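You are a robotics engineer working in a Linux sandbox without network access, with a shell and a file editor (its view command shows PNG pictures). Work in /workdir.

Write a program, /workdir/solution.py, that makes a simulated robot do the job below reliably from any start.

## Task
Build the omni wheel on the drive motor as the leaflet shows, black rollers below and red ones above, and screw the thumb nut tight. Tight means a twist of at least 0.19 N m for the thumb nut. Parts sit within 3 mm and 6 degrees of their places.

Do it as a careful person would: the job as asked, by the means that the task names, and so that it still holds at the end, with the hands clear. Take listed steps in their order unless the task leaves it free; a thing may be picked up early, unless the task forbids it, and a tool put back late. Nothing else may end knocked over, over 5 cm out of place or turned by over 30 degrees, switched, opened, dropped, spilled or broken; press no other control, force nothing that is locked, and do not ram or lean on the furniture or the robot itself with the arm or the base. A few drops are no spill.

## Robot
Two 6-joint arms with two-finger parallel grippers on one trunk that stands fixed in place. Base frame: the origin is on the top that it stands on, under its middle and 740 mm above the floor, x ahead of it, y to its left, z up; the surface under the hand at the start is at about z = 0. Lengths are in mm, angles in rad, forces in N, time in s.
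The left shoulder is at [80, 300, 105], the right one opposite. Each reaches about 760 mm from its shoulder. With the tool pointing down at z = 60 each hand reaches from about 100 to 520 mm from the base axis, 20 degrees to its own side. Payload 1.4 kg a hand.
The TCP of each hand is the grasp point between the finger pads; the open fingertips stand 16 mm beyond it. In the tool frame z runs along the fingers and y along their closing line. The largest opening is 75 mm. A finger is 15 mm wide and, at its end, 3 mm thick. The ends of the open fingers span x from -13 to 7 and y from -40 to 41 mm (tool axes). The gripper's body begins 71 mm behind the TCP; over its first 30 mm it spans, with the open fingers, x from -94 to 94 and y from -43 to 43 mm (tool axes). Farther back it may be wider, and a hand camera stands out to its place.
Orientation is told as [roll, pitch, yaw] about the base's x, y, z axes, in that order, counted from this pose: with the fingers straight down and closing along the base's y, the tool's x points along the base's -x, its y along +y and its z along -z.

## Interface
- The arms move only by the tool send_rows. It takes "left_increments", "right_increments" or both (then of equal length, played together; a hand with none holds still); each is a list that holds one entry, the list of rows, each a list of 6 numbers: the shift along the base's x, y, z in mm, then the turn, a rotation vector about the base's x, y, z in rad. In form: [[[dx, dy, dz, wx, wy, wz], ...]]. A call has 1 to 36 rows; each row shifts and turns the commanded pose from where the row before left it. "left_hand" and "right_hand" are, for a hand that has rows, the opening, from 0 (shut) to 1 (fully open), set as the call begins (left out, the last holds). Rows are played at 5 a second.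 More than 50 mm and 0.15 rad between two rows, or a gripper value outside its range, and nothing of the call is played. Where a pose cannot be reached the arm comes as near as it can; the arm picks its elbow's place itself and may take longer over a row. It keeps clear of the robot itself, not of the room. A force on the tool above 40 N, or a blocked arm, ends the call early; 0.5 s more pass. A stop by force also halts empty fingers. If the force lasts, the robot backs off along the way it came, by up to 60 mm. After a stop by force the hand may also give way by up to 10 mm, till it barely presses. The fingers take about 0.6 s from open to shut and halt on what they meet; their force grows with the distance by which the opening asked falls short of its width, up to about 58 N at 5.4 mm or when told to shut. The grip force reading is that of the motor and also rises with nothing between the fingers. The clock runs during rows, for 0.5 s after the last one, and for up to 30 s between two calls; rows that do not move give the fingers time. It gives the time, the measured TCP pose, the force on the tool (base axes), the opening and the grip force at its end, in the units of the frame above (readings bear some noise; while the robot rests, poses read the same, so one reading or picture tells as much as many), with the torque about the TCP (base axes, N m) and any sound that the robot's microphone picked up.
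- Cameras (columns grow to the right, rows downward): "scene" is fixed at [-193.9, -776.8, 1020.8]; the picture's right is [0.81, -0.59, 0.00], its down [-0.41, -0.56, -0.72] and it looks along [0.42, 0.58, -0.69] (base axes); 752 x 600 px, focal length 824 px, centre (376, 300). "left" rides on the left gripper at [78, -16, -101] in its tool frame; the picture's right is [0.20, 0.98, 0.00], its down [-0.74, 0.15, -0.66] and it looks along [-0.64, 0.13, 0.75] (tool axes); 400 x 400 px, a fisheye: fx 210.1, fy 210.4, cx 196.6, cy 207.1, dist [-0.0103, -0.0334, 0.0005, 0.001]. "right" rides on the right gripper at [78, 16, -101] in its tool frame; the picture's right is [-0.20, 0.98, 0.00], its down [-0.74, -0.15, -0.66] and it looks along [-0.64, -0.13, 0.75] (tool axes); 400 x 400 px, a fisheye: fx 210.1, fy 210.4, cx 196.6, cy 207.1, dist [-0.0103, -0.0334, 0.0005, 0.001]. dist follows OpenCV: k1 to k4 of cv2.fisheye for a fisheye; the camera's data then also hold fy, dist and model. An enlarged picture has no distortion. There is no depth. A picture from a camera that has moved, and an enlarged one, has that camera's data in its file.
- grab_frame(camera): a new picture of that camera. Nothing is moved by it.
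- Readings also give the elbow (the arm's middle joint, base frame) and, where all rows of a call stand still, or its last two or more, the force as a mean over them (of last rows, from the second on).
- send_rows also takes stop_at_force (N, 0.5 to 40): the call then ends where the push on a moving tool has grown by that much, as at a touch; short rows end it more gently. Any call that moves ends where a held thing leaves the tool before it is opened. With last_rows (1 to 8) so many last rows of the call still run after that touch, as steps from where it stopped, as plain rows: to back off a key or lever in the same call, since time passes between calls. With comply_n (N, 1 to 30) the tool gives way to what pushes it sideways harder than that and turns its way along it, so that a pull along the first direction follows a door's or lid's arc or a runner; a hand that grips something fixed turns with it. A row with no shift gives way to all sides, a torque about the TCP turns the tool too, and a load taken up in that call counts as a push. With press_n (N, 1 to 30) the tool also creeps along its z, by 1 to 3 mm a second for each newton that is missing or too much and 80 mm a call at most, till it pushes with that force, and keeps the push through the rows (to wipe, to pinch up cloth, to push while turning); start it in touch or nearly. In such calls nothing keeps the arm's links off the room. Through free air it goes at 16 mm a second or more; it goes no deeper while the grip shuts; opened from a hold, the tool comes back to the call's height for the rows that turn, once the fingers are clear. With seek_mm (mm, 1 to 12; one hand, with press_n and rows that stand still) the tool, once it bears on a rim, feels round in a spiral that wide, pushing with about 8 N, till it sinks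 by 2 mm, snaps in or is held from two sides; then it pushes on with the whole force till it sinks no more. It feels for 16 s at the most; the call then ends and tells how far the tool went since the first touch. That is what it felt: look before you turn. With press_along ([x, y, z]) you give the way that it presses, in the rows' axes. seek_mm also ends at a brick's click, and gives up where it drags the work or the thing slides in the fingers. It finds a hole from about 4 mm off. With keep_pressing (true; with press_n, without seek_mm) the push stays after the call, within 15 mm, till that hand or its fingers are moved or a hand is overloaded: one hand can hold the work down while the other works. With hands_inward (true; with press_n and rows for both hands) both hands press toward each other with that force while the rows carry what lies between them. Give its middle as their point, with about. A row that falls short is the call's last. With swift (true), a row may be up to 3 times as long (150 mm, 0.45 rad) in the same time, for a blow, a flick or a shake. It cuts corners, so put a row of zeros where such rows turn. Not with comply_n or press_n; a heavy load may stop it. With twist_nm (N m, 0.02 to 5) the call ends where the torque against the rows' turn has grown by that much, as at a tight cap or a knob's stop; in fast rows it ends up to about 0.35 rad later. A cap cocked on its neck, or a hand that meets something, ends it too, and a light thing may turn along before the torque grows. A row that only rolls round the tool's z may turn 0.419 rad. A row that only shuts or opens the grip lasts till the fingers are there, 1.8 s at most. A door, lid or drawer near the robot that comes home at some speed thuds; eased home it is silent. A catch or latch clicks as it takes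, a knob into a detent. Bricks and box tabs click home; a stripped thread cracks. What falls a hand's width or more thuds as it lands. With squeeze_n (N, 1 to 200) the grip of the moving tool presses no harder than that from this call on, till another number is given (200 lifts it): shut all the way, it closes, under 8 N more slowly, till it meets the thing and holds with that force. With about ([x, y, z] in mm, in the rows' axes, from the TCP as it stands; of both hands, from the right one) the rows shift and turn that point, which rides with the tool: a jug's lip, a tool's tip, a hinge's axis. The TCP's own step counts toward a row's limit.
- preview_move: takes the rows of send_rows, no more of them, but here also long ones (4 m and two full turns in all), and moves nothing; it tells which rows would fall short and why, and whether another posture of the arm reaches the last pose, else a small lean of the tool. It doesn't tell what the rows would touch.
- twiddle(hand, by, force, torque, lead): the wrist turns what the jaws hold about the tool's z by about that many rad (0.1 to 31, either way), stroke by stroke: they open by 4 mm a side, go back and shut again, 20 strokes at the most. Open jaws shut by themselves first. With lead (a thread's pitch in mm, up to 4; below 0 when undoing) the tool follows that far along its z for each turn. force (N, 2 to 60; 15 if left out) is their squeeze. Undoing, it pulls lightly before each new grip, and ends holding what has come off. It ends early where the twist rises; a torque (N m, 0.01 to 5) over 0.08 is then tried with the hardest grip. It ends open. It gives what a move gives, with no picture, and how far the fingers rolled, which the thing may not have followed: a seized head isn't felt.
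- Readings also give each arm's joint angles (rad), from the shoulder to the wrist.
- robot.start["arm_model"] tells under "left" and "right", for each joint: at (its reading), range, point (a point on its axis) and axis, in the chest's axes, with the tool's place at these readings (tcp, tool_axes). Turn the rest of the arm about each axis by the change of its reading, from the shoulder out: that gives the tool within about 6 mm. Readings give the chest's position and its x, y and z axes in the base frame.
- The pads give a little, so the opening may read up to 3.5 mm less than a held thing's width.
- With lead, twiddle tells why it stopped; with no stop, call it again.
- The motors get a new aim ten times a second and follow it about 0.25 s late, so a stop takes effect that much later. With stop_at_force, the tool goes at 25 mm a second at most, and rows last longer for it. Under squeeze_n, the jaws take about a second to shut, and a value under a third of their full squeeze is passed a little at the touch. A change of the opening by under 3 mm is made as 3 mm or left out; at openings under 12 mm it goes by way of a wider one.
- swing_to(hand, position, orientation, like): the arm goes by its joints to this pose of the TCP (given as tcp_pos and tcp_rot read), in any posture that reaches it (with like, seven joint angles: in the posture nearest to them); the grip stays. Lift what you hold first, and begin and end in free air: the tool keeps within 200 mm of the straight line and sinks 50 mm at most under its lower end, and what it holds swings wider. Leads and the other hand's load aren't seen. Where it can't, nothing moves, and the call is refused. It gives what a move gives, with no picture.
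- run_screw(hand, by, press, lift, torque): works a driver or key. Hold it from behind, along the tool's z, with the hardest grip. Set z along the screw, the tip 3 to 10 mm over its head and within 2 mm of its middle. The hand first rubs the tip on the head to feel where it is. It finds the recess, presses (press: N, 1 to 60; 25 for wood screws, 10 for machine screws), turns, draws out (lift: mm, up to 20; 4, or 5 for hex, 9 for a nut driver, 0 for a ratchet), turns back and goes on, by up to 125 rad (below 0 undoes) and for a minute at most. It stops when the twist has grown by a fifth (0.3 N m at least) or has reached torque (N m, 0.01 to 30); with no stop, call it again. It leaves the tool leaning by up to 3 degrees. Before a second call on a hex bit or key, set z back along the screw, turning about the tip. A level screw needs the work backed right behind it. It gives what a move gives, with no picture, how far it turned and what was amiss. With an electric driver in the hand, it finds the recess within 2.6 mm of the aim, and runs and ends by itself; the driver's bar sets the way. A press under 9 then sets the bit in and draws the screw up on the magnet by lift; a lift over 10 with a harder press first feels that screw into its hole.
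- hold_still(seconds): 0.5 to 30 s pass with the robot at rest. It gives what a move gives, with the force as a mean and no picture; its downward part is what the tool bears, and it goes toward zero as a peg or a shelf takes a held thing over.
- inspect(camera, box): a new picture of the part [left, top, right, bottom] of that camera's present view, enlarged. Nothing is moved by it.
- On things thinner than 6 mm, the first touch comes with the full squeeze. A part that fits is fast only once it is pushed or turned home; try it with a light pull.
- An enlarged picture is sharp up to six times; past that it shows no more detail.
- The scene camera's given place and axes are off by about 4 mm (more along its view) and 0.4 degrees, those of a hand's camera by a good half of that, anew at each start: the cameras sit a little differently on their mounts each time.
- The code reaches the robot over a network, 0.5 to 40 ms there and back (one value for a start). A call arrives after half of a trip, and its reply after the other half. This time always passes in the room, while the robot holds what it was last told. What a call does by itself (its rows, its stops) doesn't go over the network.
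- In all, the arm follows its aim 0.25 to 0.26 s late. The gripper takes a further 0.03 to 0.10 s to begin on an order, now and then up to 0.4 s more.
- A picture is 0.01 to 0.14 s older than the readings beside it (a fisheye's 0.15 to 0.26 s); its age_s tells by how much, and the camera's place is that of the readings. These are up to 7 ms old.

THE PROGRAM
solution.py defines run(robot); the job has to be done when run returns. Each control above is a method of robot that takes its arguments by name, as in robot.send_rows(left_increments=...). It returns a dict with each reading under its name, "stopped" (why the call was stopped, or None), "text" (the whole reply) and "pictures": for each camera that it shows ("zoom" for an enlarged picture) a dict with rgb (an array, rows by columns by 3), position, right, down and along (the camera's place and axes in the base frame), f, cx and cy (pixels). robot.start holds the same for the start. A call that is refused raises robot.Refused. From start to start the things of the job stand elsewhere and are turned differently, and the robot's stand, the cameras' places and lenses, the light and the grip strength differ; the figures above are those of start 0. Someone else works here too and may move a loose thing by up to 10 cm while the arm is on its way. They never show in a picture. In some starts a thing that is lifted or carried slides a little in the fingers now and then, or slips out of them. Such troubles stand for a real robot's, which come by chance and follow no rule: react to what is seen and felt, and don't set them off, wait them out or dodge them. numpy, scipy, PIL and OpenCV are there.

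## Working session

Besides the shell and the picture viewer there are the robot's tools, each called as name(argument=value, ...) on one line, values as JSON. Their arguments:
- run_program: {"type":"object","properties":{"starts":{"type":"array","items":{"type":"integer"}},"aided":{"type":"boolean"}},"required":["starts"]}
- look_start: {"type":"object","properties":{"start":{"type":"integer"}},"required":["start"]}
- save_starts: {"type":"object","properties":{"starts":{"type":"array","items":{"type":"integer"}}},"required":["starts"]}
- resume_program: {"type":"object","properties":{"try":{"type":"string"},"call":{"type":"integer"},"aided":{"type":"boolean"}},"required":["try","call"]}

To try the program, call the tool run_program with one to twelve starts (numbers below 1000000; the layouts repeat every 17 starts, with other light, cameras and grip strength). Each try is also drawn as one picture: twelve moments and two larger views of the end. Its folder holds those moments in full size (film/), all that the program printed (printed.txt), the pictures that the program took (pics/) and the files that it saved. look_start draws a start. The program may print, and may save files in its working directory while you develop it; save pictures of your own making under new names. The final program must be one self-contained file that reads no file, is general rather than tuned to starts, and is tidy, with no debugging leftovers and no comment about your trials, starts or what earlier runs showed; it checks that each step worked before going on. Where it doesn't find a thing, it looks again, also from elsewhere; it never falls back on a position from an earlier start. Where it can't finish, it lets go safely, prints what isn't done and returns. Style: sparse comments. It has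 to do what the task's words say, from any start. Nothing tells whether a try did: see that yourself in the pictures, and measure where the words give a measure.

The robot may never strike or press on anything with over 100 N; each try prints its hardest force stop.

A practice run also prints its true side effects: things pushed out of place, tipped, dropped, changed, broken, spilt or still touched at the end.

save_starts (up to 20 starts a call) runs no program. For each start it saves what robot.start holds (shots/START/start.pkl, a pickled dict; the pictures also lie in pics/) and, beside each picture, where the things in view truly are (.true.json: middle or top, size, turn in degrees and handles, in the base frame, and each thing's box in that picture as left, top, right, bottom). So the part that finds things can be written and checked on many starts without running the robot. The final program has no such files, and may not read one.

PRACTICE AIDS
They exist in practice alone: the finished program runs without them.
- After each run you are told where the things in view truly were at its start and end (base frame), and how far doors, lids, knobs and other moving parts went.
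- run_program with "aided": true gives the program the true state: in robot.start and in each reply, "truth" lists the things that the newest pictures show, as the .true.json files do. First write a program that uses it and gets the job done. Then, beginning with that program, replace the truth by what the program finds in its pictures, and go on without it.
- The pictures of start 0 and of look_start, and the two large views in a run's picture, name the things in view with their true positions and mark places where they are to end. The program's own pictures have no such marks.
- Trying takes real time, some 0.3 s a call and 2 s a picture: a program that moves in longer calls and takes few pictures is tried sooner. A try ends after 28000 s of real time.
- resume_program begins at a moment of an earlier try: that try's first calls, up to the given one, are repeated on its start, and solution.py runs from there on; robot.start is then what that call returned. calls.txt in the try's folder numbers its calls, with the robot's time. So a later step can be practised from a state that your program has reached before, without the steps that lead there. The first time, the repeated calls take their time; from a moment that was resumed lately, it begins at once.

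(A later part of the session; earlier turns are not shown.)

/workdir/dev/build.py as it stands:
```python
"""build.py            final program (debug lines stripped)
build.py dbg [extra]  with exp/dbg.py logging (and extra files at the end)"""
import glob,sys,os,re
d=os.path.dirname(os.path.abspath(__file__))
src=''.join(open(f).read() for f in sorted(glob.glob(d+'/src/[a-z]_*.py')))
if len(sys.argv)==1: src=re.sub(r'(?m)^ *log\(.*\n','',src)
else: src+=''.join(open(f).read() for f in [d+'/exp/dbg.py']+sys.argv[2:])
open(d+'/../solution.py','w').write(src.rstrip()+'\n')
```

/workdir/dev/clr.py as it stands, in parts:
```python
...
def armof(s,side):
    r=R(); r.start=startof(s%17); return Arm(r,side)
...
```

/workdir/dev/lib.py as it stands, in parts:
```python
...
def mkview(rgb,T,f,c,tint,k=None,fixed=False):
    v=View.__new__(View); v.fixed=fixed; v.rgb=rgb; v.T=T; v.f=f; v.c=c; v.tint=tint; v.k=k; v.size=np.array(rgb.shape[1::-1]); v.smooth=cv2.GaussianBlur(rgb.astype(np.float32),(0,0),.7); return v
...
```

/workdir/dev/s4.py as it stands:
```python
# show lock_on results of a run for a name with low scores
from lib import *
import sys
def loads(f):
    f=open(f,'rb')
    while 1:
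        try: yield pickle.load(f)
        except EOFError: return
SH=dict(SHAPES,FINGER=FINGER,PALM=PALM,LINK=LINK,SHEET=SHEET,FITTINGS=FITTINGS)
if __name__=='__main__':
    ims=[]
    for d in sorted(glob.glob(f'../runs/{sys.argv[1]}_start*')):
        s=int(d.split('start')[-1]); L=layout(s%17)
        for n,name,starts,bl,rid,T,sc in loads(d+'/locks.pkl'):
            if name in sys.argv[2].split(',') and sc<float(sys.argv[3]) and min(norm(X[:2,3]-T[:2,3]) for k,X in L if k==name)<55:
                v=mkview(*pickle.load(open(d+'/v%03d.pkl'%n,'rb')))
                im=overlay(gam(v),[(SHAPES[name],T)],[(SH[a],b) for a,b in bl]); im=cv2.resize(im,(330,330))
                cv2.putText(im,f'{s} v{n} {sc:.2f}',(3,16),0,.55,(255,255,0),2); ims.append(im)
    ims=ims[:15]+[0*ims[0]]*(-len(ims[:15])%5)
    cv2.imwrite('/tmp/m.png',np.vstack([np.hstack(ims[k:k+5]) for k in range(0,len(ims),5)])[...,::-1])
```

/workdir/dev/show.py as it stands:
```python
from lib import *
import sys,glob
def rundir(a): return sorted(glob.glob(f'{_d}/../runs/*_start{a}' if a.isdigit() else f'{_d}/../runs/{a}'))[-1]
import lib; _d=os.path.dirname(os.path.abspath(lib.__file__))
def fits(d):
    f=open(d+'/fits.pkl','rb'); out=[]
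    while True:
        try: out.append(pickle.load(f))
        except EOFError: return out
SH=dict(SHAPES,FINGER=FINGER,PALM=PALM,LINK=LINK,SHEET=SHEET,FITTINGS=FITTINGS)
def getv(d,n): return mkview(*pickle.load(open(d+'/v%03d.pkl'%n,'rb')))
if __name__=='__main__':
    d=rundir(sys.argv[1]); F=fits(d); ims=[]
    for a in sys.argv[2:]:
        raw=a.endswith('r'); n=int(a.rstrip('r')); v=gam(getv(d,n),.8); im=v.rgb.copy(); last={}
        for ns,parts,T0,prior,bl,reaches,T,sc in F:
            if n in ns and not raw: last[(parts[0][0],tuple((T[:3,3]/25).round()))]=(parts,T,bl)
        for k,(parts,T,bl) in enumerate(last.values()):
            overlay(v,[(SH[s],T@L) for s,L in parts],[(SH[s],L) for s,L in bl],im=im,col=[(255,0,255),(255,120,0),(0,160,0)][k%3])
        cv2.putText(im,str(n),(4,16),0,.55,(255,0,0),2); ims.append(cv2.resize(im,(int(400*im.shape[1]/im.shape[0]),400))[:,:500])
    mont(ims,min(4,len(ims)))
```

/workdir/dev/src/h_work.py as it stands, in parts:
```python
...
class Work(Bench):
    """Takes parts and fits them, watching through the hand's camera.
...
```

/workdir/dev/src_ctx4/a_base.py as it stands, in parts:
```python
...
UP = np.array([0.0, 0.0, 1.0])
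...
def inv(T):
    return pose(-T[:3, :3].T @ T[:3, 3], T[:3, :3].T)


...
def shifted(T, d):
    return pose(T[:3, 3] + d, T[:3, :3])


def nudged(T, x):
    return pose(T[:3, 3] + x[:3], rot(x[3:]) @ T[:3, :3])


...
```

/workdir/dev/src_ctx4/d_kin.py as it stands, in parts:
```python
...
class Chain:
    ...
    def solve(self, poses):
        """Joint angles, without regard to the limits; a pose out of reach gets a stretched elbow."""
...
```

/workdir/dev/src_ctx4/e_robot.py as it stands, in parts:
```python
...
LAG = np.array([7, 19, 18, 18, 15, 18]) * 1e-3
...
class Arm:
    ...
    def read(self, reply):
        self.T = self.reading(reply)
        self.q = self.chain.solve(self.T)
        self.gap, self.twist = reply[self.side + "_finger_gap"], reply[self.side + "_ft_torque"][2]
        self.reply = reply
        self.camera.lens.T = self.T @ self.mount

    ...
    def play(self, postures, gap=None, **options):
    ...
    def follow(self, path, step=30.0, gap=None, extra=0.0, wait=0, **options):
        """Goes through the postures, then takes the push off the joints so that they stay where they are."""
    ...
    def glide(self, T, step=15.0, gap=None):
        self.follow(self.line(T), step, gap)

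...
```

View /tmp/m.png

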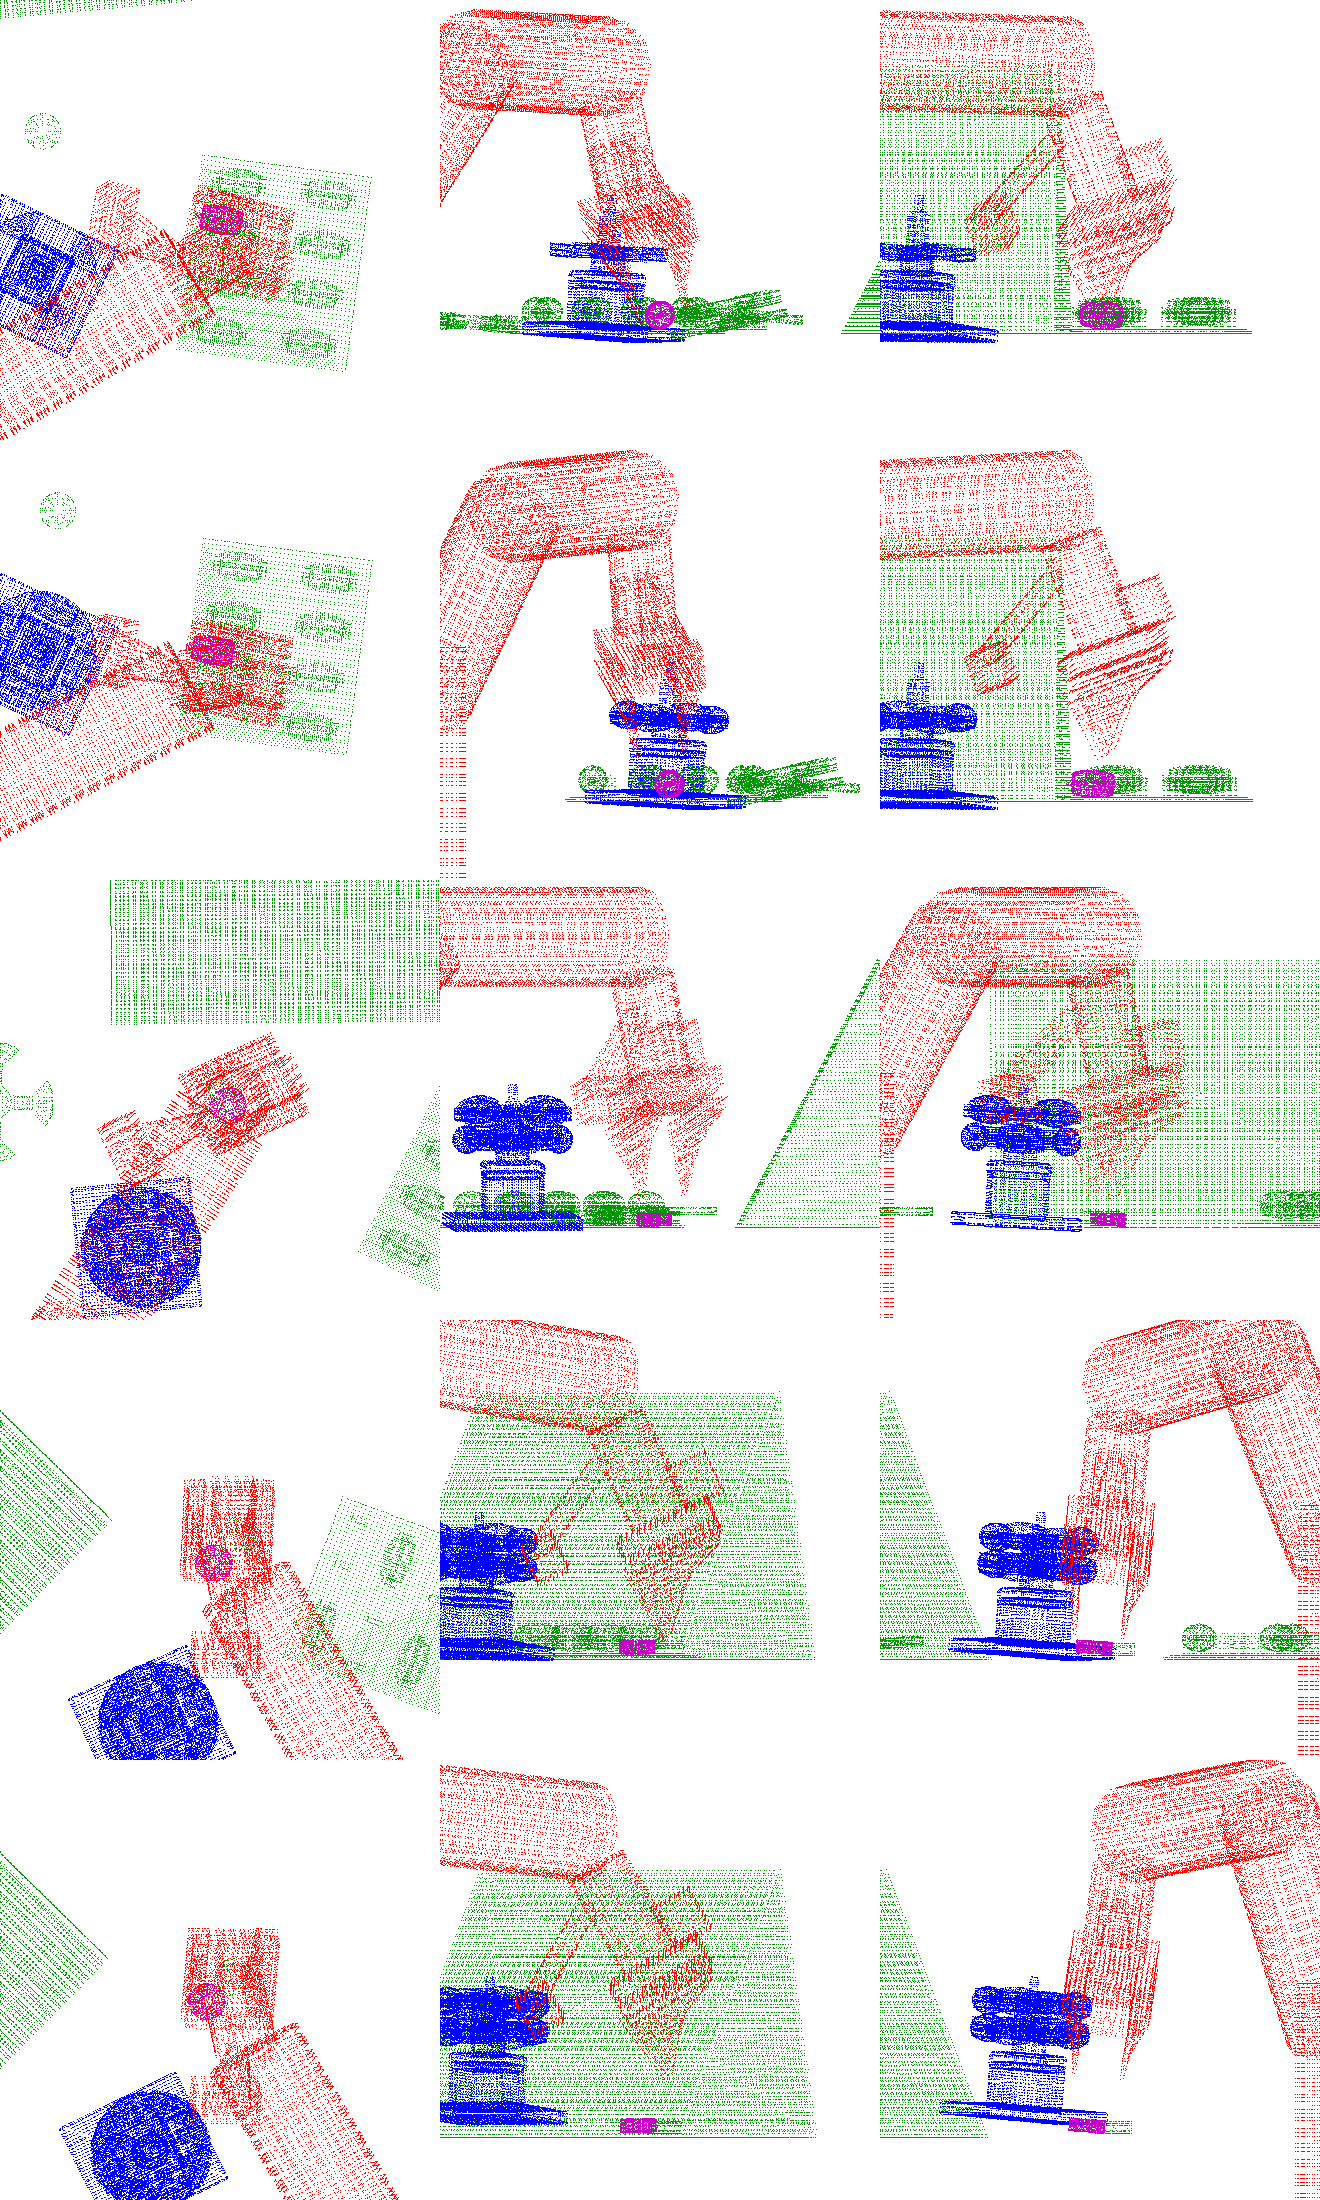

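```bash
cd /workdir/runs; grep -v "^search\|^seat\|^pick\|^doubts" 018_start38/log.txt | awk '/PLAN nut 1.26/{n=1} n' | grep -v "^  fit.*\(rack\|black\|red\|nut\)" | cut -c1-130 | head -44; echo; grep "^spot motor" 018_start*/log.txt | awk '{split($1,a,"/"); printf "%s%s/%s ", (a[1]!=p?"\n" a[1] " ":""), $3,$4; p=a[1]}' | cut -c1-260
```

```text
PLAN nut 1.26 right pitch 15.00 [-4.1  0.  21.7] [  0.   0. 127.]
spot nut 0.84 124 [-4.   0.  -2.   1.1 -0.1  2.7]
gap 34.80 17.50
held [-0.5 -0.3 -2.4 -1.3  1.1  0.1] 34.80
  fit [361] motor s 0.37 n 236 d [ 0.1 -0.5  0.8  0.5 -0.   0.3]
  fit [361] motor s 0.35 n 249 d [ 0.   0.1  0.2  0.5 -0.1 -0.8]
  fit [361] motor s 0.37 n 240 d [ 0.1  0.2 -0.   0.   0.1 -0.1]
  fit [361] motor s 0.07 n 255 d [ 0.3 -0.5  3.6  0.7 -0.6  0.6]
spot motor 0.37 236 [-9.8  9.5  4.9  3.  -0.8  0.2]
SETBACK the motor is not where it was
  fit [363] motor s 0.39 n 280 d [-0.3  2.1 -1.6  0.1 -0.1 -0.4]
  fit [364] motor s 0.05 n 76 d [ 0.3 -2.   0.3  0.  -0.   1.5]
  fit [365] motor s 0.07 n 90 d [1.2 0.3 0.6 0.  0.  0.8]
  fit [367] motor s 0.47 n 247 d [ 1.5 -1.8 -1.2 -0.5 -0.4  0. ]
  fit [368] motor s 0.10 n 285 d [  4.3 -10.5  -6.3  -0.7   0.3  -0.7]
  fit [369] motor s 0.23 n 26 d [  6.6  -4.5 -20.8  -0.3   1.9   0. ]
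  fit [371] motor s 0.50 n 293 d [ 0.  0.  0. -0. -0.  0.]
  fit [372] motor s 0.12 n 281 d [ 5.5 -5.6 -7.2  0.4  0.9 -1.2]
  fit [373] motor s 0.08 n 291 d [  8.3   8.5 -11.6   0.9   0.1   0.2]
  fit [375] motor s 0.42 n 269 d [ 1.3  2.2 -2.4 -0.1  0.4  0. ]
  fit [376] motor s 0.12 n 271 d [  8.7  -2.4 -14.5   0.8   1.5   0.4]
  fit [377] motor s 0.10 n 267 d [-4.3  1.3  6.9 -2.4 -0.1 -0.8]
  fit [379] motor s 0.12 n 276 d [-1.8  0.5 -0.4  0.3 -0.1  0. ]
  fit [380] motor s 0.03 n 292 d [-10.5  -2.   10.2  -1.9  -1.5  -1.1]
  fit [381] motor s 0.08 n 295 d [ 11.4   3.6 -13.8   2.4   1.4   0.5]
SURVEY 44s motor [321.7   5.2] -157.21 ('leaflet', array([431., 274.,   0.]), -44)
PLAN nut 3.02 left pitch 35.00 [-4.8  0.  20.8] [  0.   0. 127.]
spot nut 0.89 99 [  8.7 -33.2  11.5  -2.3   0.4  13.5]
SETBACK the nut has been moved
PLAN nut 0.95 left pitch 25.00 [-4.5  0.  21.5] [  0.   0. 127.]
spot nut 0.89 125 [-3.8  4.5  8.8 -2.3  0.8  1.1]
gap 34.50 18.50
held [-0.1 -0.1  0.4 -0.3  2.9 -0.2] 34.50
  fit [389] motor s 0.38 n 255 d [-0.1 -0.   0.2 -0.1 -0.1  0.1]
  fit [389] motor s 0.43 n 263 d [ 0.  -0.6  0.6 -0.1 -0.4 -1. ]
  fit [389] motor s 0.42 n 266 d [ 0.3 -0.4  0.2 -0.3 -0.1 -0.5]
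  fit [389] motor s 0.11 n 269 d [ 0.8  2.4 -1.4  1.5 -1.2 -2.4]
spot motor 0.43 263 [ -1.7 -21.6   7.9  -0.   -3.4 -85.9]
SETBACK the motor is not where it was
  fit [391] motor s 0.41 n 291 d [-0.4  5.5 -4.1  0.2 -0.   0.3]
  fit [392] motor s 0.03 n 97 d [ 1.2 -1.9 -0.1  0.  -0.   1.2]
  fit [393] motor s 0.07 n 81 d [ 0.3  0.5  1.  -0.2  0.2  0.2]
  fit [395] motor s 0.47 n 277 d [-0.5  1.2  0.8  0.1  0.   0.6]
  fit [396] motor s 0.09 n 294 d [ 0.7  0.9 -0.6 -0.7  0.1 -0.4]


018_start34 0.80/424 0.72/594 0.77/591 0.71/511 0.76/515 0.66/319 0.69/378 0.68/369 0.71/323 0.65/309 0.67/240 0.69/263 0.64/265 0.72/262 
018_start35 0.77/418 0.74/616 0.73/604 0.79/547 0.75/510 0.75/325 0.72/370 0.74/354 0.73/338 0.69/321 0.70/278 0.64/250 0.67/265 0.64/246 
018_start36 0.79/392 0.78/602 0.78/577 0.79/556 0.78/485 0.75/315 0.73/380 0.73/383 0.75/331 0.75/317 0.69/245 0.64/257 0.63/267 0.64/259 
018_start38 0.76/319 0.74/385 0.71/620 0.69/596 0.71/529 0.72/532 0.70/409 0.71/376 0.71/381 0.69/353 0.67/343 0.66/321 0.64/240 0.37/236 0.43/263 0.44/258 0.42/270 
018_start41 0.76/433 0.79/626 0.77/536 0.76/555 0.77/531 0.74/336 0.68/386 0.72/365 0.71/337 0.63/312 0.64/242 0.63/273 0.60/256 0.63/248 
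018_start44 0.77/376 0.79/364 0.79/376 0.80/361 0.80/361 0.81/361 
018_start49 0.76/359 0.71/520 0.74/544 0.57/476 0.55/481 0.55/480 0.58/491 0.69/538 0.65/522 0.64/541 0.66/518 0.67/344 0.67/355 0.71/351 0.72/296 0.60/330 0.74/307 0.69/312 0.74/298 0.66/243 0.68/236 0.67/229 0.61/253 0.67/249 0.64/245 0.66/241 0.63/205 0.62/
018_start50 0.74/413 0.75/631 0.74/533 0.71/552 0.69/510 0.74/375 0.71/363 0.70/352 0.65/334 0.62/323 0.67/255 0.65/244 0.63/246 0.59/250 0.66/247 0.66/251 0.69/232 
```

```bash
cd /workdir/dev; python3 show.py 38 361r 361 389r 389 363r 363 371r 371; grep -n "SURVEY" ../runs/018_start38/log.txt | cut -c1-60
```

```text
52:SURVEY 5s motor [341.8 -11.6] 115.19 ('leaflet', array([4
340:SURVEY 7s motor [341.5  -6.4] 114.80 ('leaflet', array([
455:SURVEY 4s motor [341.   -4.4] -64.21 ('leaflet', array([
743:SURVEY 44s motor [320.1   6.8] 23.54 ('leaflet', array([
797:SURVEY 42s motor [321.1   5.3] -157.02 ('leaflet', array
861:SURVEY 44s motor [321.7   5.2] -157.21 ('leaflet', array
921:SURVEY 43s motor [321.7   3.6] -156.98 ('leaflet', array
963:SURVEY 45s motor [321.3   5.4] 23.01 ('leaflet', array([
```

View /tmp/m.png

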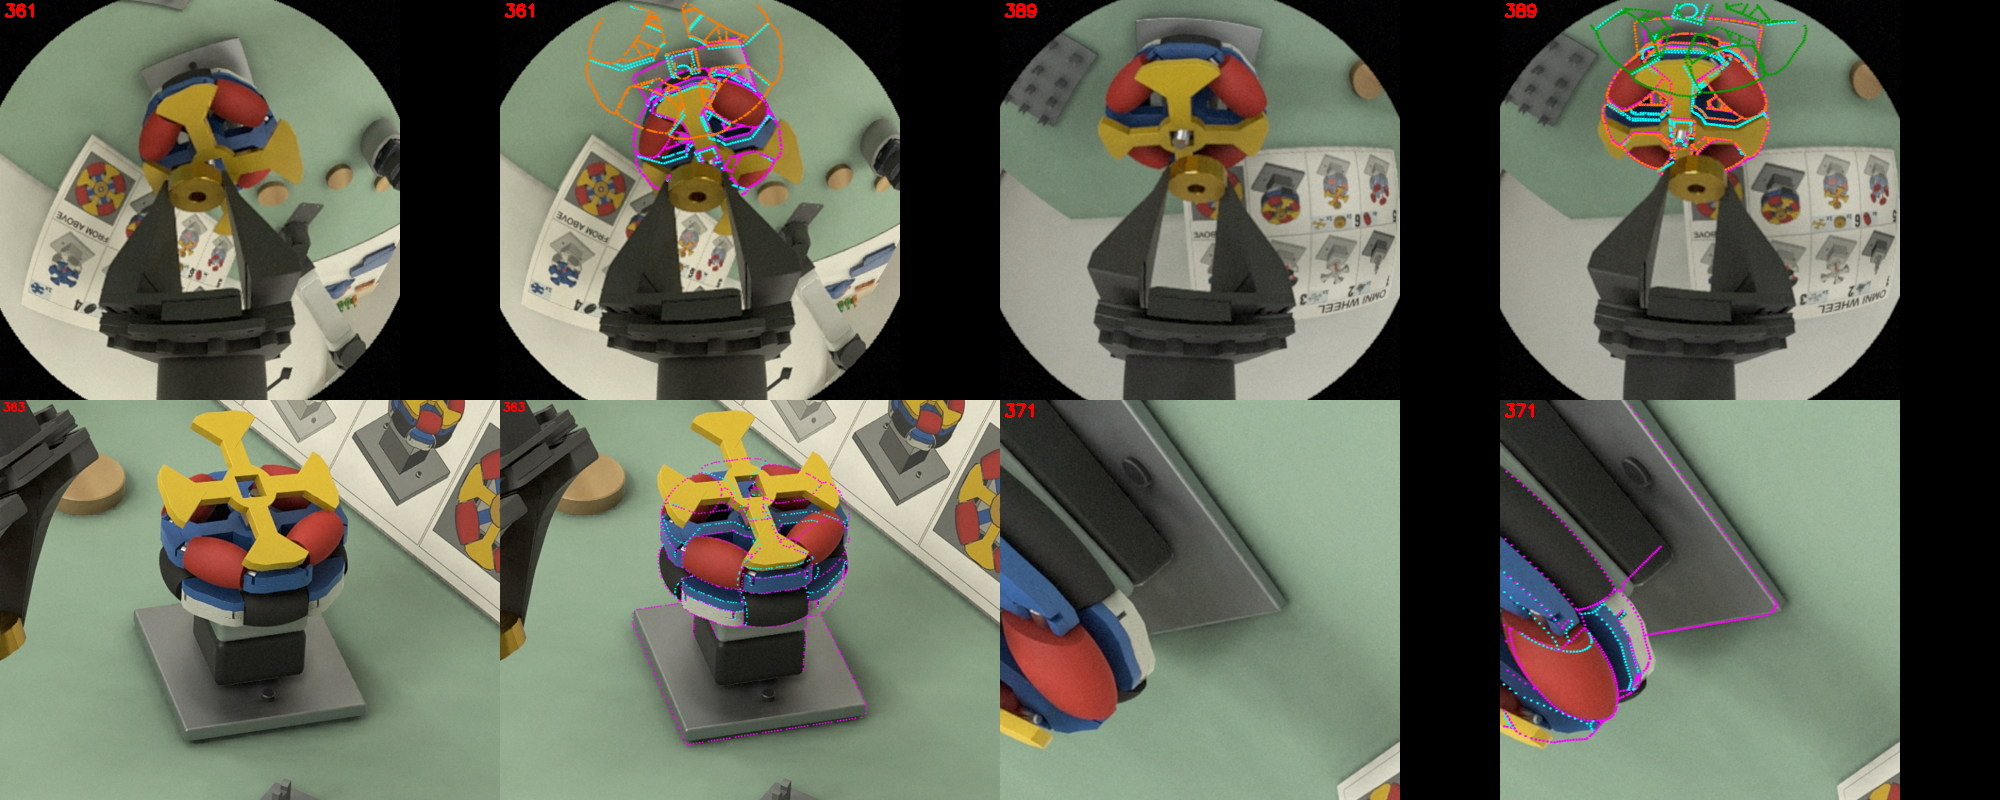

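```bash
cd /workdir/runs; for s in 35 38 41 49; do echo "== $s"; grep -E "^(spot|SETBACK)" 018_start$s/log.txt | grep -B1 "been moved" | grep spot | cut -c1-80; done;  grep -E "^(SURVEY|PLAN|held|SETBACK|LIES|roller left|plate left)" 018_start49/log.txt | cut -c1-105 | head -64
```

```text
== 35
spot white 0.67 657 [-14.4  26.9  -6.3   0.4   0.4  -0.2]
== 38
spot white 0.70 684 [-27.1  23.4   6.9   3.7   0.9  -2.7]
spot motor 0.76 319 [-26.4  32.    2.5   4.   -0.5  -2.7]
spot blue 0.77 540 [-37.9 -14.7  24.5   0.8   1.9  -0. ]
spot red 0.72 133 [-27.7 -13.3  13.8  -1.8  -2.4  -1.3]
spot motor 0.71 376 [-32.3  26.1   7.7   4.3   2.   -1.6]
spot nut 0.87 131 [-19.2  23.6   0.1   4.5  -2.6  -1.2]
spot nut 0.89 99 [  8.7 -33.2  11.5  -2.3   0.4  13.5]
== 41
spot white 0.71 674 [-31.6   7.5  -5.4  -0.6   3.7  -0.1]
== 49
spot white 0.65 609 [-5.7 31.4  1.2  6.  -1.9 -1.1]
spot black 0.55 67 [-10.9  96.2  -1.7  10.   -5.9 -45.9]
spot black 0.51 49 [ 88.2  63.1  -6.8   0.1   0.6 140.9]
spot black 0.75 58 [63.7 84.5 -2.4 -1.2 -1.6 70. ]
spot black 0.86 125 [-33.6 -33.3  -0.3   0.9  -1.8   2.3]
spot black 0.91 131 [-25.2 -42.9   2.2   0.2  -0.9   1.3]
spot black 0.52 105 [51.2 86.8  7.9  3.6  1.3 55.2]
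spot blue 0.81 607 [-16.6 -32.1  21.5  -7.1  -1.    2.5]
spot blue 0.81 621 [19.8 30.5  3.1 -2.1 -4.9 -1.7]
spot red 0.81 129 [-11.8 -37.5  19.2  -5.5   2.6 179.3]
spot motor 0.69 312 [-19.5 -43.   15.4  -3.2  -2.1  -1.5]
spot motor 0.64 245 [  3.7 -13.3  15.2  -6.7  -2.9  19.2]
spot motor 0.63 205 [-16.6 -48.7  15.7  -6.   -4.   -0.5]
spot motor 0.59 200 [-14.1 -50.8  16.1  -6.4   9.6 179.1]
SURVEY 13s motor [483.9 -34.1] 52.52 ('leaflet', array([702.,  72.,   0.]), -89) ('black', array([ 548., 
PLAN white 0.56 right pitch 30.00 [-4.8  0.  18.2] [ 0.  0. 80.]
SETBACK the white has been moved
PLAN white 1.48 right pitch 35.00 [-5.1  0.  17.8] [ 0.  0. 80.]
held [-0.3  1.2  3.   1.2  8.7  0.1] 33.20
plate left 30.11 [ 0.3 -0.2 30.1  1.2  1.5 -0. ] read 136.50 [-1.0, -0.4, -2.7]
plate left -0.41 [ 1.1 -0.2 -0.4  1.   0.8  1. ] read 106.60 [-1.3, -0.7, -0.2]
LIES white [ 0.2  0.  -0.3  0.2  0.4  0.2] 0.74
PLAN black 9.23 left pitch 30.00 [-1.7  0.   7.7] [46.   0.2 88.5]
SETBACK the black has been moved
SURVEY 15s motor [456.8 -13.9] 51.98 ('leaflet', array([702.,  72.,   0.]), -89) ('black', array([ 548., 
PLAN black 11.04 left pitch 50.00 [-8.9  0.   4.9] [46.   0.2 88.5]
SETBACK the black has been moved
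PLAN black 10.71 left pitch 25.00 [-1.   0.   8.2] [46.   0.2 88.5]
SETBACK the black has been moved
PLAN black 1.60 right pitch 5.00 [-1.1  0.  10.1] False
held [-0.3 -0.1 -4.3 -0.3 -0.  -0.1] 25.80
roller left 0.00 [ 0.2 -0.3  0.2 -3.6  0.  -0.1] read 103.40 [-0.5, -0.6, -2.2]
LIES black [ 0.2 -0.3  0.9  0.4  0.   0.4] 0.79
PLAN black 10.92 right pitch 10.00 [-8.7  0.   9.5] False
held [ 0.2 -0.4 -1.8 -0.7  0.9 -0.4] 25.70
SETBACK the black needs another hold
SURVEY 16s motor [458.3 -16.4] 51.59 ('leaflet', array([702.,  72.,   0.]), -89) ('blue', array([431., 43
PLAN black 2.05 left pitch 25.00 [-6.   0.   8.2] [46.   0.1 88.5]
SETBACK the black has been moved
PLAN black 2.51 right pitch 25.00 [-6.   0.   8.2] [  0.1 -46.   88.5]
held [ 0.4  1.5 -0.7  0.2 -0.6 -0.5] 25.80
roller left 0.00 [ 5.8 -1.6 10.1  3.4  1.  -0.1] read 107.30 [-1.1, -1.0, 1.3]
roller left 0.00 [ 5.3 -0.7 10.   3.9  1.8  0.2] read 107.00 [-3.0, -1.1, 1.4]
roller left 0.00 [ 3.3 -0.7 10.   4.1  2.5 -0.2] read 106.50 [-10.8, -3.6, -3.4]
roller left 0.00 [ 2.9 -0.1  9.9  5.3  3.6  0.7] read 106.90 [-7.7, -3.0, -1.8]
roller left 0.00 [ 1.6 -0.3 12.7  3.8 -1.3  0.7] read 106.90 [-3.5, -2.2, 1.3]
roller left 0.00 [ 2.  -0.  13.1  3.6 -0.4  0.4] read 106.90 [-1.7, -0.6, 1.2]
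SETBACK the black does not get over its seat
SURVEY 50s motor [469.6 -28.8] 57.32 ('leaflet', array([702.,  72.,   0.]), -89) ('blue', array([431., 43
PLAN black 3.66 left pitch 35.00 [-7.4  0.   7. ] [45.9 -3.2 88.5]
SETBACK the black has been moved
PLAN black 3.90 right pitch 30.00 [-6.7  0.   7.7] [ -3.2 -45.9  88.5]
held [-0.7  1.2 -0.5  1.4  0.9 -0.1] 25.80
roller left 0.00 [ 0.8 -0.5  0.7  5.  -0.3  0. ] read 96.50 [-7.8, -4.1, -3.8]
LIES black [ 0.8 -0.1  0.5  0.   0.2  0. ] 0.85
PLAN black 1.73 left pitch 25.00 [-6.   0.   8.2] [45.9 -3.2 88.5]
held [-0.6 -0.4  0.   1.1  0.7  0.6] 25.90
roller left 0.00 [ 0.5 -0.4  1.8 -2.2 -0.4  0. ] read 110.50 [-1.4, 1.2, -2.5]
LIES black [ 0.4  0.2 -0.3  0.4 -0.  -0.1] 0.90
PLAN black 6.73 left pitch 5.00 [-7.9  0.   9.8] [ 3.2 45.9 88.5]
SETBACK the black has been moved
SURVEY 21s motor [471.4 -23.6] 57.67 ('leaflet', array([702.,  72.,   0.]), -89) ('rack', array([ 480., -
PLAN black 1.55 right pitch 20.00 [-5.3  0.   8.7] [ 3.2 45.9 88.5]
held [-0.3  1.3 -1.9  1.  -1.2 -0.5] 25.80
roller left 0.00 [ 0.2 -0.2  0.5 -5.8  0.4 -0.1] read 101.20 [-5.9, -5.0, -3.7]
LIES black [ 0.2 -0.2  0.1 -0.  -0.1 -0.4] 0.87
PLAN blue 2.56 left pitch 40.00 [-3.7 -3.7 33.3] [ 0.  0. 92.]
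held [-0.3  0.1  3.8 -9.5  9.7  0.2] 33.70
SETBACK the blue needs another hold
SURVEY 8s motor [457.4 -17.9] 148.92 ('leaflet', array([702.,  72.,   0.]), -89) ('rack', array([ 480., -
PLAN blue 1.69 left pitch 40.00 [-3.7 -3.7 33.3] [ 0.  0. 92.]
SETBACK the blue has been moved
PLAN blue 1.62 right pitch 30.00 [-3.4 -3.4 34.2] [ 0.  0. 92.]
SETBACK the blue has been moved
PLAN blue 1.70 right pitch 30.00 [-3.4 -3.4 34.2] [ 0.  0. 92.]
held [-0.7  0.6 -1.   0.9  1.5  0.1] 35.60
plate left 33.88 [-1.1 -2.3 33.9  0.2  0.8  0.1] read 166.20 [-8.4, -7.1, -4.3]
plate left 17.49 [-0.  -0.2 17.5 -0.8  0.2 -0.4] read 150.30 [-2.0, -1.8, -0.9]
```

```bash
cd /workdir/runs; awk '/^PLAN black 2.51/{n=1} n' 018_start49/log.txt | cut -c1-125 | sed -n '14,44p'; grep -v "^  fit" 018_start49/log.txt | head -30 | cut -c1-150
```

```text
pick 0 [-1.2  0.2  0.5 -0.5  0.2  0.4]
gap 25.80 17.90
  fit [176] black s 0.80 n 175 d [ 1.5 -1.2  0.1 -0.2 -0.1  0.2]
held [ 0.4  1.5 -0.7  0.2 -0.6 -0.5] 25.80
  fit [177] motor s 0.74 n 544 d [-0.1 -0.2  0.1 -0.1  0.1 -0.1]
spot motor 0.74 544 [13.6  1.1 -3.6 -2.1 -4.5 -1.9]
  fit [178, 179] black s 0.73 n 289 d [-2.1 -0.5 -0.9 -0.2  0.7  0.2]
  fit [178, 179] motor s 0.72 n 524 d [ 2.3  0.5  1.7 -0.5 -0.2  0. ]
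  fit [178, 179] white s 0.73 n 537 d [-0.1 -0.1  0.1  0.2 -0.  -0.1]
line 42 above 83.80 miss [-1.8  6.2] turn [ 0.6 -0.5 -2. ]
  fit [180, 181] black s 0.77 n 299 d [ 2.6  1.1  0.9  0.6 -0.  -0.1]
  fit [180, 181] motor s 0.66 n 595 d [-3.8  3.5 -0.6 -0.2  0.1  0.3]
  fit [180, 181] white s 0.73 n 584 d [-0.1 -0.1  0.1  0.1 -0.1 -0. ]
line 42 above 45.03 miss [-5.4  2.2] turn [-0.2  0.2  0.5]
line 19.50 above 45.03 miss [-5.4  2.2] turn [-0.2  0.2  0.5]
  fit [182, 183] black s 0.80 n 316 d [-0.1 -0.   0.  -0.   0.   0.1]
  fit [182, 183] motor s 0.64 n 499 d [-2.   1.2 -0.5 -0.  -0.1  0.4]
  fit [182, 183] white s 0.71 n 464 d [-0.  -0.1  0.   0.1 -0.  -0.1]
line 19.50 above 21.82 miss [-2.8  1.8] turn [ 0.  -0.1  0.6]
  fit [184, 185] black s 0.81 n 312 d [-0.2 -0.  -0.1  0.3  0.3 -0. ]
  fit [184, 185] motor s 0.64 n 503 d [ 0.5 -0.4 -0.2 -0.1  0.1  0. ]
  fit [184, 185] white s 0.71 n 456 d [-0.1 -0.1  0.   0.   0.1 -0.1]
line 19.50 above 22.97 miss [1.2 1.2] turn [ 0.2 -0.1 -0.1]
  fit [186, 187] black s 0.82 n 312 d [ 0.1 -0.2 -0.   0.5  0.6  0. ]
  fit [186, 187] motor s 0.63 n 523 d [-0.1  0.1  0.  -0.1  0.1  0.2]
  fit [186, 187] white s 0.70 n 471 d [-0.  -0.1  0.   0.1 -0.1 -0.2]
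line 19.50 above 18.23 miss [0.7 0.3] turn [ 0.  -0.   0.1]
  fit [188, 189] black s 0.82 n 305 d [-0.1  0.2  0.1  0.2  0.2 -0.1]
  fit [188, 189] motor s 0.64 n 500 d [ 0.2  0.2 -0.2 -0.1  0.1  0.1]
  fit [188, 189] white s 0.71 n 466 d [-0.  -0.1  0.1  0.1 -0.1 -0.1]
line 19.50 above 21.78 miss [-1.7 -0.8] turn [-0.2  0.2 -0. ]
leaflet [(np.float64(0.83), array([702.,  72.]), -89), (np.float64(0.42), array([677., -41.]), -41), (np.float64(0.72), array([717.,  89.]), -90)]
search scene rack rough [ 472.5 -220. ] merit 0.65 478 at [ 479.3 -212.3   -7.9] -> [ 479.3 -212.3    0. ] 82.75 1.08
seat -45 -75 black 0.82
seat -45 -25 red 0.80
seat -45 25 black 0.83
seat -45 75 red 0.80
seat 45 -75 red 0.78
seat 45 -25 black 0.58
seat 45 25 black 0.24
seat 45 75 black 0.82
search scene motor rough [20. 25.] merit 0.13 311 at [11.4 38.4 -0. ] -> [11.4 38.4  0. ] 178.48 0.91
search scene motor rough [350. 155.] merit 0.12 205 at [365.7 145.   -0.2] -> [365.7 145.    0. ] 96.78 0.12
search scene motor rough [162.5  17.5] merit 0.03 49 at [164.2  16.8  -0.3] -> [164.2  16.8   0. ] 164.37 0.02
search scene white rough [240.  167.5] merit 0.05 427 at [241.1 166.    5.2] -> [241.1 166.    5.2] 11.51 6.32
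search scene white rough [262.5 145. ] merit 0.11 184 at [264.1 142.4   4.9] -> [264.1 142.4   4.9] 64.60 1.97
search scene white rough [492.5 197.5] merit 0.00 0 at [492.5 197.5   5. ] -> [492.5 197.5   5. ] 22.50 0.00
search scene blue rough [427.5 427.5] merit 0.82 611 at [430.7 436.7   5.6] -> [430.7 436.7   5.6] 84.57 8.63
search scene yellow rough [ 257.5 -647.5] merit 0.04 559 at [ 260.5 -648.7   13.1] -> [ 260.5 -648.7   13.1] 6.05 0.74
search scene yellow rough [ -80. -450.] merit 0.01 554 at [ -74.7 -450.7   13. ] -> [ -74.7 -450.7   13. ] -1.23 0.74
search scene nut rough [460. 260.] merit 0.26 98 at [465.9 255.3   0.6] -> [465.9 255.3   0. ] -0.06 0.21
search scene nut rough [ -77.5 -490. ] merit 0.04 157 at [ -75.9 -492.8   -0.1] -> [ -75.9 -492.8    0. ] 0.89 0.01
search scene nut rough [ 302.5 -647.5] merit 0.14 155 at [ 304.1 -643.4    0.1] -> [ 304.1 -643.4    0. ] -0.05 0.14
doubts {'white': 1.58, 'black': -0.58, 'blue': -0.24, 'red': 0.22, 'yellow': 1.58, 'nut': 1.58, 'motor': 9.0, 'rack': -0.07}
search left rack rough [542.5 -97.5] merit 0.80 269 at [ 606.2 -127.5  -43.8] -> [ 625.  -141.6    0. ] 53.45 2.21
seat -45 -75 black 0.00
seat -45 -25 black 0.09
seat -45 25 black 0.19
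seat -45 75 black 0.09
seat 45 -75 red 0.00
seat 45 -25 black 0.05
```

```bash
cd /workdir/runs; awk '/^PLAN black 2.51/{n=1} n' 018_start49/log.txt | sed -n '44,150p' | grep -v "^  fit.*\(motor\|white\)" | awk '/^  fit/{printf "   %s%s %s %s", $2,$3,$6, ""; sub(/.* d /,""); printf "%s", $0; next} {print "  " $0}' | cut -c1-190 | head -32; cd ../dev; python3 show.py 49 189 191 191r 193 193r 205 205r 204r
```

```text
  line 19.50 above 21.78 miss [-1.7 -0.8] turn [-0.2  0.2 -0. ]
   [190,191] 0.79 [ 0.2  0.1  0.2 -0.1 -0.1  0.1]  spot motor 0.57 476 [ 6.7  3.8 -2.1 -0.3 -6.   1.4]
  roller left 0.00 [ 5.8 -1.6 10.1  3.4  1.  -0.1] read 107.30 [-1.1, -1.0, 1.3]
   [193,194] 0.81 [-0.3 -0.3 -0.2  0.2  0.2 -0. ]  line 19.50 above 21.18 miss [-7.4 -3.4] turn [-0.3  0.3  0.4]
   [195,196] 0.79 [ 0.4 -0.   0.   0.   0.  -0.1]  line 19.50 above 13.53 miss [-2.8 -2.3] turn [ 0.1 -0.1 -0.4]
   [197,198] 0.80 [-0.  -0.  -0.3  0.1  0.1  0.1]  line 19.50 above 12.98 miss [-0.6 -1.1] turn [ 0.7 -0.5  0.2]
   [199,200] 0.82 [ 0.   0.2  0.2  0.2  0.3 -0.1]  line 19.50 above 14.45 miss [0.2 1.3] turn [ 0.8 -0.7 -0. ]
   [201,202] 0.80 [-0.3  0.   0.1  0.  -0.1  0.2]  line 19.50 above 17.75 miss [-1.4 -0.7] turn [ 0.4 -0.4 -0.1]
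   [203,204] 0.79 [ 0.4 -0.2  0.2 -0.1  0.  -0.2]  spot motor 0.55 481 [12.  -1.6 -2.  -0.2 -5.9  0.1]
  roller left 0.00 [ 5.3 -0.7 10.   3.9  1.8  0.2] read 107.00 [-3.0, -1.1, 1.4]
   [206,207] 0.82 [-0.4  0.1 -0.2  0.  -0.1  0. ]  line 19.50 above 21.43 miss [-6.8 -3.7] turn [ 0.2 -0.2  0.4]
   [208,209] 0.78 [ 0.3 -0.7  0.  -0.1  0.  -0. ]  line 19.50 above 13.38 miss [-2.1 -2.6] turn [ 0.3 -0.2 -0.3]
   [210,211] 0.78 [0.  0.4 0.2 0.2 0.3 0. ]  line 19.50 above 14.32 miss [-1.1 -0.8] turn [ 0.5 -0.4 -0.3]
   [212,213] 0.82 [-0.1  0.4 -0.3  0.  -0.1 -0.1]  line 19.50 above 16.10 miss [-0.6  0.2] turn [ 0.7 -0.6  0.1]
   [214,215] 0.80 [ 0.2 -0.2  0.2 -0.  -0.1 -0.1]  line 19.50 above 19.50 miss [-0.3  0.3] turn [ 0.9 -0.8  0.1]
   [216,217] 0.80 [-0.2  0.1 -0.  -0.   0.   0.1]  spot motor 0.55 480 [10.4 -0.2 -2.2 -0.3 -5.7  0.6]
  roller left 0.00 [ 3.3 -0.7 10.   4.1  2.5 -0.2] read 106.50 [-10.8, -3.6, -3.4]
   [219,220] 0.80 [ 0.  -0.  -0.3  0.4  0.4  0. ]  line 19.50 above 13.63 miss [-1.5 -1.5] turn [ 1.4 -1.2  0.6]
   [221,222] 0.81 [-0.2 -0.   0.1 -0.   0.  -0.1]  line 19.50 above 17.73 miss [-1.9 -0.1] turn [ 1.3 -1.1 -0.2]
   [223,224] 0.82 [-0.  -0.   0.1  0.   0.   0.1]  line 19.50 above 26.55 miss [0.1 0.2] turn [ 1.9 -1.5 -0.2]
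   [225,226] 0.78 [ 0.2  0.2 -0.1 -0.  -0.1 -0.1]  spot motor 0.58 491 [10.4  0.4 -3.  -0.4 -5.8 -0.2]
  roller left 0.00 [ 2.9 -0.1  9.9  5.3  3.6  0.7] read 106.90 [-7.7, -3.0, -1.8]
   [228,229] 0.79 [ 0.2 -0.1  0.3  0.1 -0.  -0. ]  line 19.50 above 19.19 miss [-3.6 -1.3] turn [ 1.8 -1.5  0.4]
   [230,231] 0.79 [-0.  -0.2 -0.3  0.   0.2  0. ]  line 19.50 above 28.04 miss [-0.1  0.5] turn [ 2.5 -2.   0.2]
   [232,233] 0.76 [ 0.1  0.2 -0.1 -0.  -0.  -0. ]  line 19.50 above 7.78 miss [ 1.6 -2.2] turn [ 0.2 -0.2  0.7]
   [234,235] 0.82 [-0.4  0.2  0.1 -0.   0.  -0.1]  line 19.50 above 23.74 miss [-0.2 -1.2] turn [ 0.2 -0.2  0.5]
   [236,237] 0.81 [ 0.2 -0.4  0.   0.1 -0.   0.1]  line 19.50 above 21.20 miss [1.1 0.7] turn [ 0.4 -0.3 -0.1]
   [238,239] 0.81 [ 0.   0.5  0.  -0.   0.1 -0. ]  roller left 0.00 [ 1.6 -0.3 12.7  3.8 -1.3  0.7] read 106.90 [-3.5, -2.2, 1.3]
   [240,241] 0.80 [ 0.1 -0.9  0.   0.2  0.1 -0. ]  line 19.50 above 18.87 miss [-3.3 -1.6] turn [ 0.2 -0.1 -1. ]
   [242,243] 0.80 [-0.3  0.3  0.1 -0.   0.1 -0.1]
```

View /tmp/m.png

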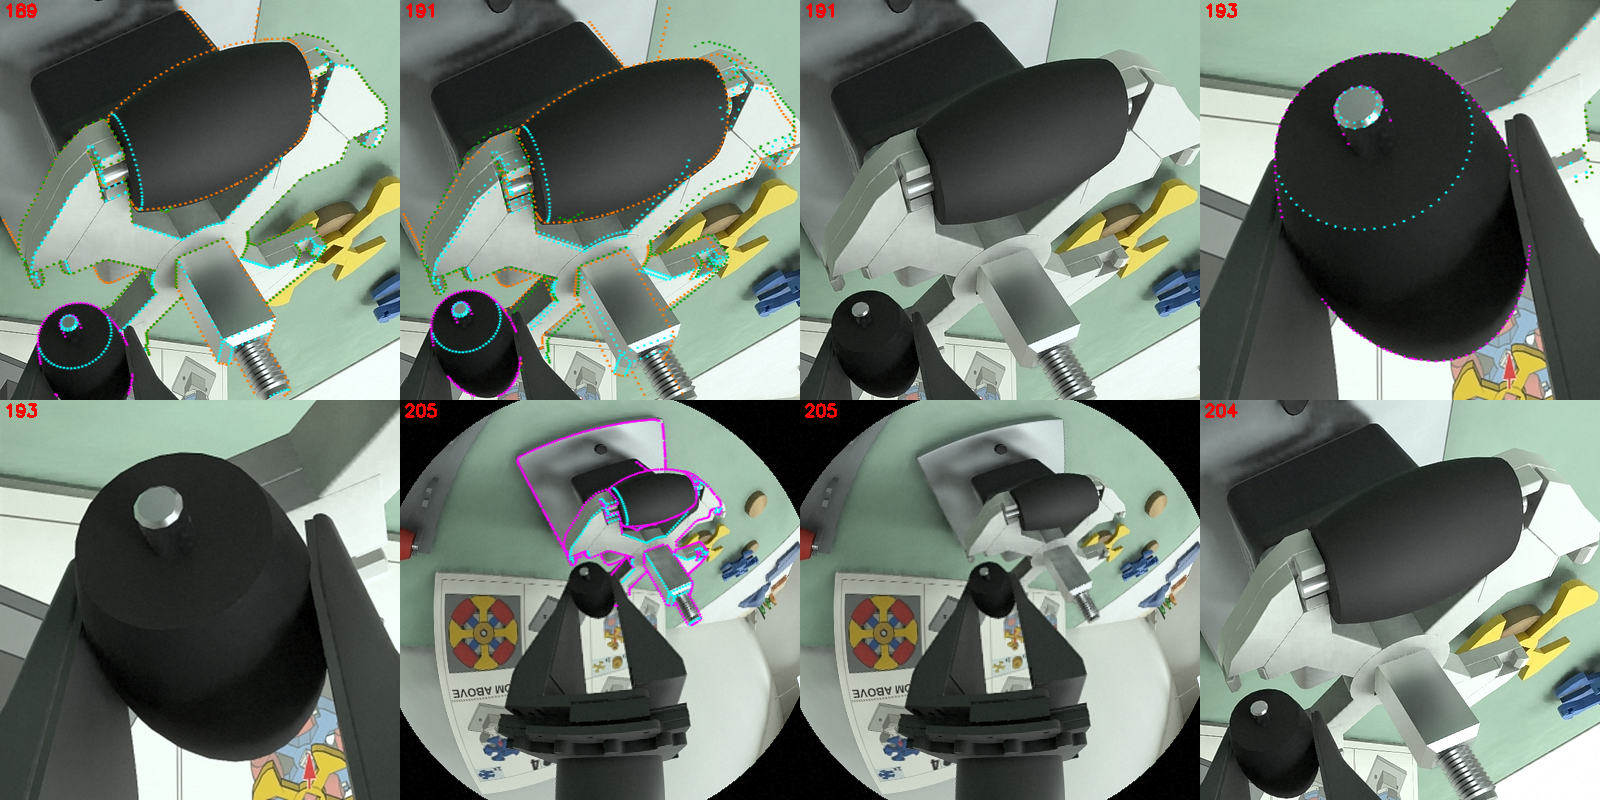

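```bash
cd /workdir/dev; cat > qs.py <<'E'
from clr import *
d,side=sys.argv[1:3]; arm=armof(int(d.split('start')[-1]),side); p=None
for n in map(int,sys.argv[3:]):
    v=mkview(*pickle.load(open('../runs/'+d+'/v%03d.pkl'%n,'rb'))); T=v.T@inv(arm.mount); q=arm.chain.solve(T)
    print(n,T[:3,3].round(1),q if p is None else ((q-p)*1e3).round()); p=q
E
python3 qs.py 018_start49 right 179 181 183 185 187 189 191 194 196 198 200 202 204 207 209 211 213 215 217 220
```

```text
179 [489.3 -48.8 179.4] [ 0.45  0.64  0.82  1.16  1.23 -0.35]
181 [496. -41. 141.] [ 10.  63.  38. -56.  16.  47.]
183 [494.7 -39.6 117.3] [ 5. 42. 10. -1.  5. -1.]
185 [491.2 -39.6 117.9] [ -1.  -2.   0.  13. -15.  -8.]
187 [492.  -38.8 113.2] [-0. 13. -6. -0. -3.  4.]
189 [494.  -37.6 116.8] [  0.   1. -13.   1.  -0.  -2.]
191 [496.9 -35.7 105.8] [ -0.  39. -28.   8.  -3.   0.]
194 [499.7 -34.2 116.9] [  0.  -2. -37.  15.   1.  -0.]
196 [495.9 -36.1 107.4] [  1.  -4.  40. -12.  -0. -10.]
198 [493.8 -38.  106.7] [-1. -1.  2.  9.  2.  8.]
200 [492.1 -39.6 109.6] [  1.   1. -15.  22.   5.  -2.]
202 [493.9 -37.8 112.6] [-1. -0. -8. -4. -6.  4.]
204 [496.6 -36.9 105.6] [ -2.  31. -29.  10.  -3.  -1.]
207 [499.6 -35.4 117. ] [  0.  -3. -35.  12.   0.   0.]
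209 [495.9 -37.6 107.7] [ -2. -20.  71. -35.  -6. -11.]
211 [494.2 -38.7 109.9] [ 0. -1. -9. 15.  3.  5.]
213 [493.7 -39.8 111.6] [-0.  0. -8. 11.  5.  6.]
215 [493.2 -39.6 114.4] [  1.   0. -11.  10.  -0.  -0.]
217 [495.  -38.  104.9] [  0.  35. -28.  12.  -3.  -0.]
220 [495.1 -37.7 107.6] [ 1. -0. -9.  6.  1.  0.]
```

```bash
cd /workdir/dev; cat > exp/e13.py <<'E'
def run(robot):
    w=Work(robot); a=w.arms[1]; w.arm=a
    def show(tag,q):
        t=a.reply['text']; print(tag,'err',((a.q-q)*1e3).round(),'stopped',a.reply['stopped'],'|',' '.join(l for l in t.split('\n') if not l.startswith(('left','right','time','chest')))[:260])
    def centre(q):
        a.play([q+LAG*k*(-1)**i for i,k in enumerate(np.repeat(np.linspace(1.6,0,9),1)) for _ in (0,1)]+[q]*3)
    a.glide(shifted(a.T,120*UP),30); q0=a.q.copy(); centre(q0); show('start',q0); print(a.reply['text'][:700]); print(a.reply.keys())
    for _ in range(3): a.read(robot.send_rows(right_increments=[[[0.04,0,0,0,0,0.0004]]*36]))
    a.aim=nudged(a.aim,np.r_[0.04*108,0,0,0,0,0.0004*108]); centre(q0); show('tiny rows',q0)
    q=q0.copy(); q[1]=0.6; q[2]=0.3; q[3]=0.9; a.follow([q]); show('stretch',q); a.follow([q0]); centre(q0); show('back',q0)
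    q=q0.copy(); q[1]=0.5; q[2]=0.1; q[3]=0.9; a.follow([q]); show('overstretch',q); a.follow([q0]); centre(q0); show('back',q0)
    q=q0.copy(); q[1]-=0.3; q[3]=1.6; q[5]=2.1; a.follow([q]); show('limit',q); a.follow([q0]); centre(q0); show('back',q0)
    a.read(robot.send_rows(right_increments=[[[0,0,40,0,0,0]]*6])); show('too high',q0)
    a.read(robot.send_rows(right_increments=[[[0,0,-40,0,0,0]]*6])); centre(q0); show('back',q0)
    a.read(robot.swing_to(hand='right',position=list(a.reply['right_tcp_pos']),orientation=list(a.reply['right_tcp_rot']))); a.aim=a.T; show('swing',q0); centre(q0); show('back',q0)
E
python3 build.py dbg exp/e13.py
```

```text
(no output)
```

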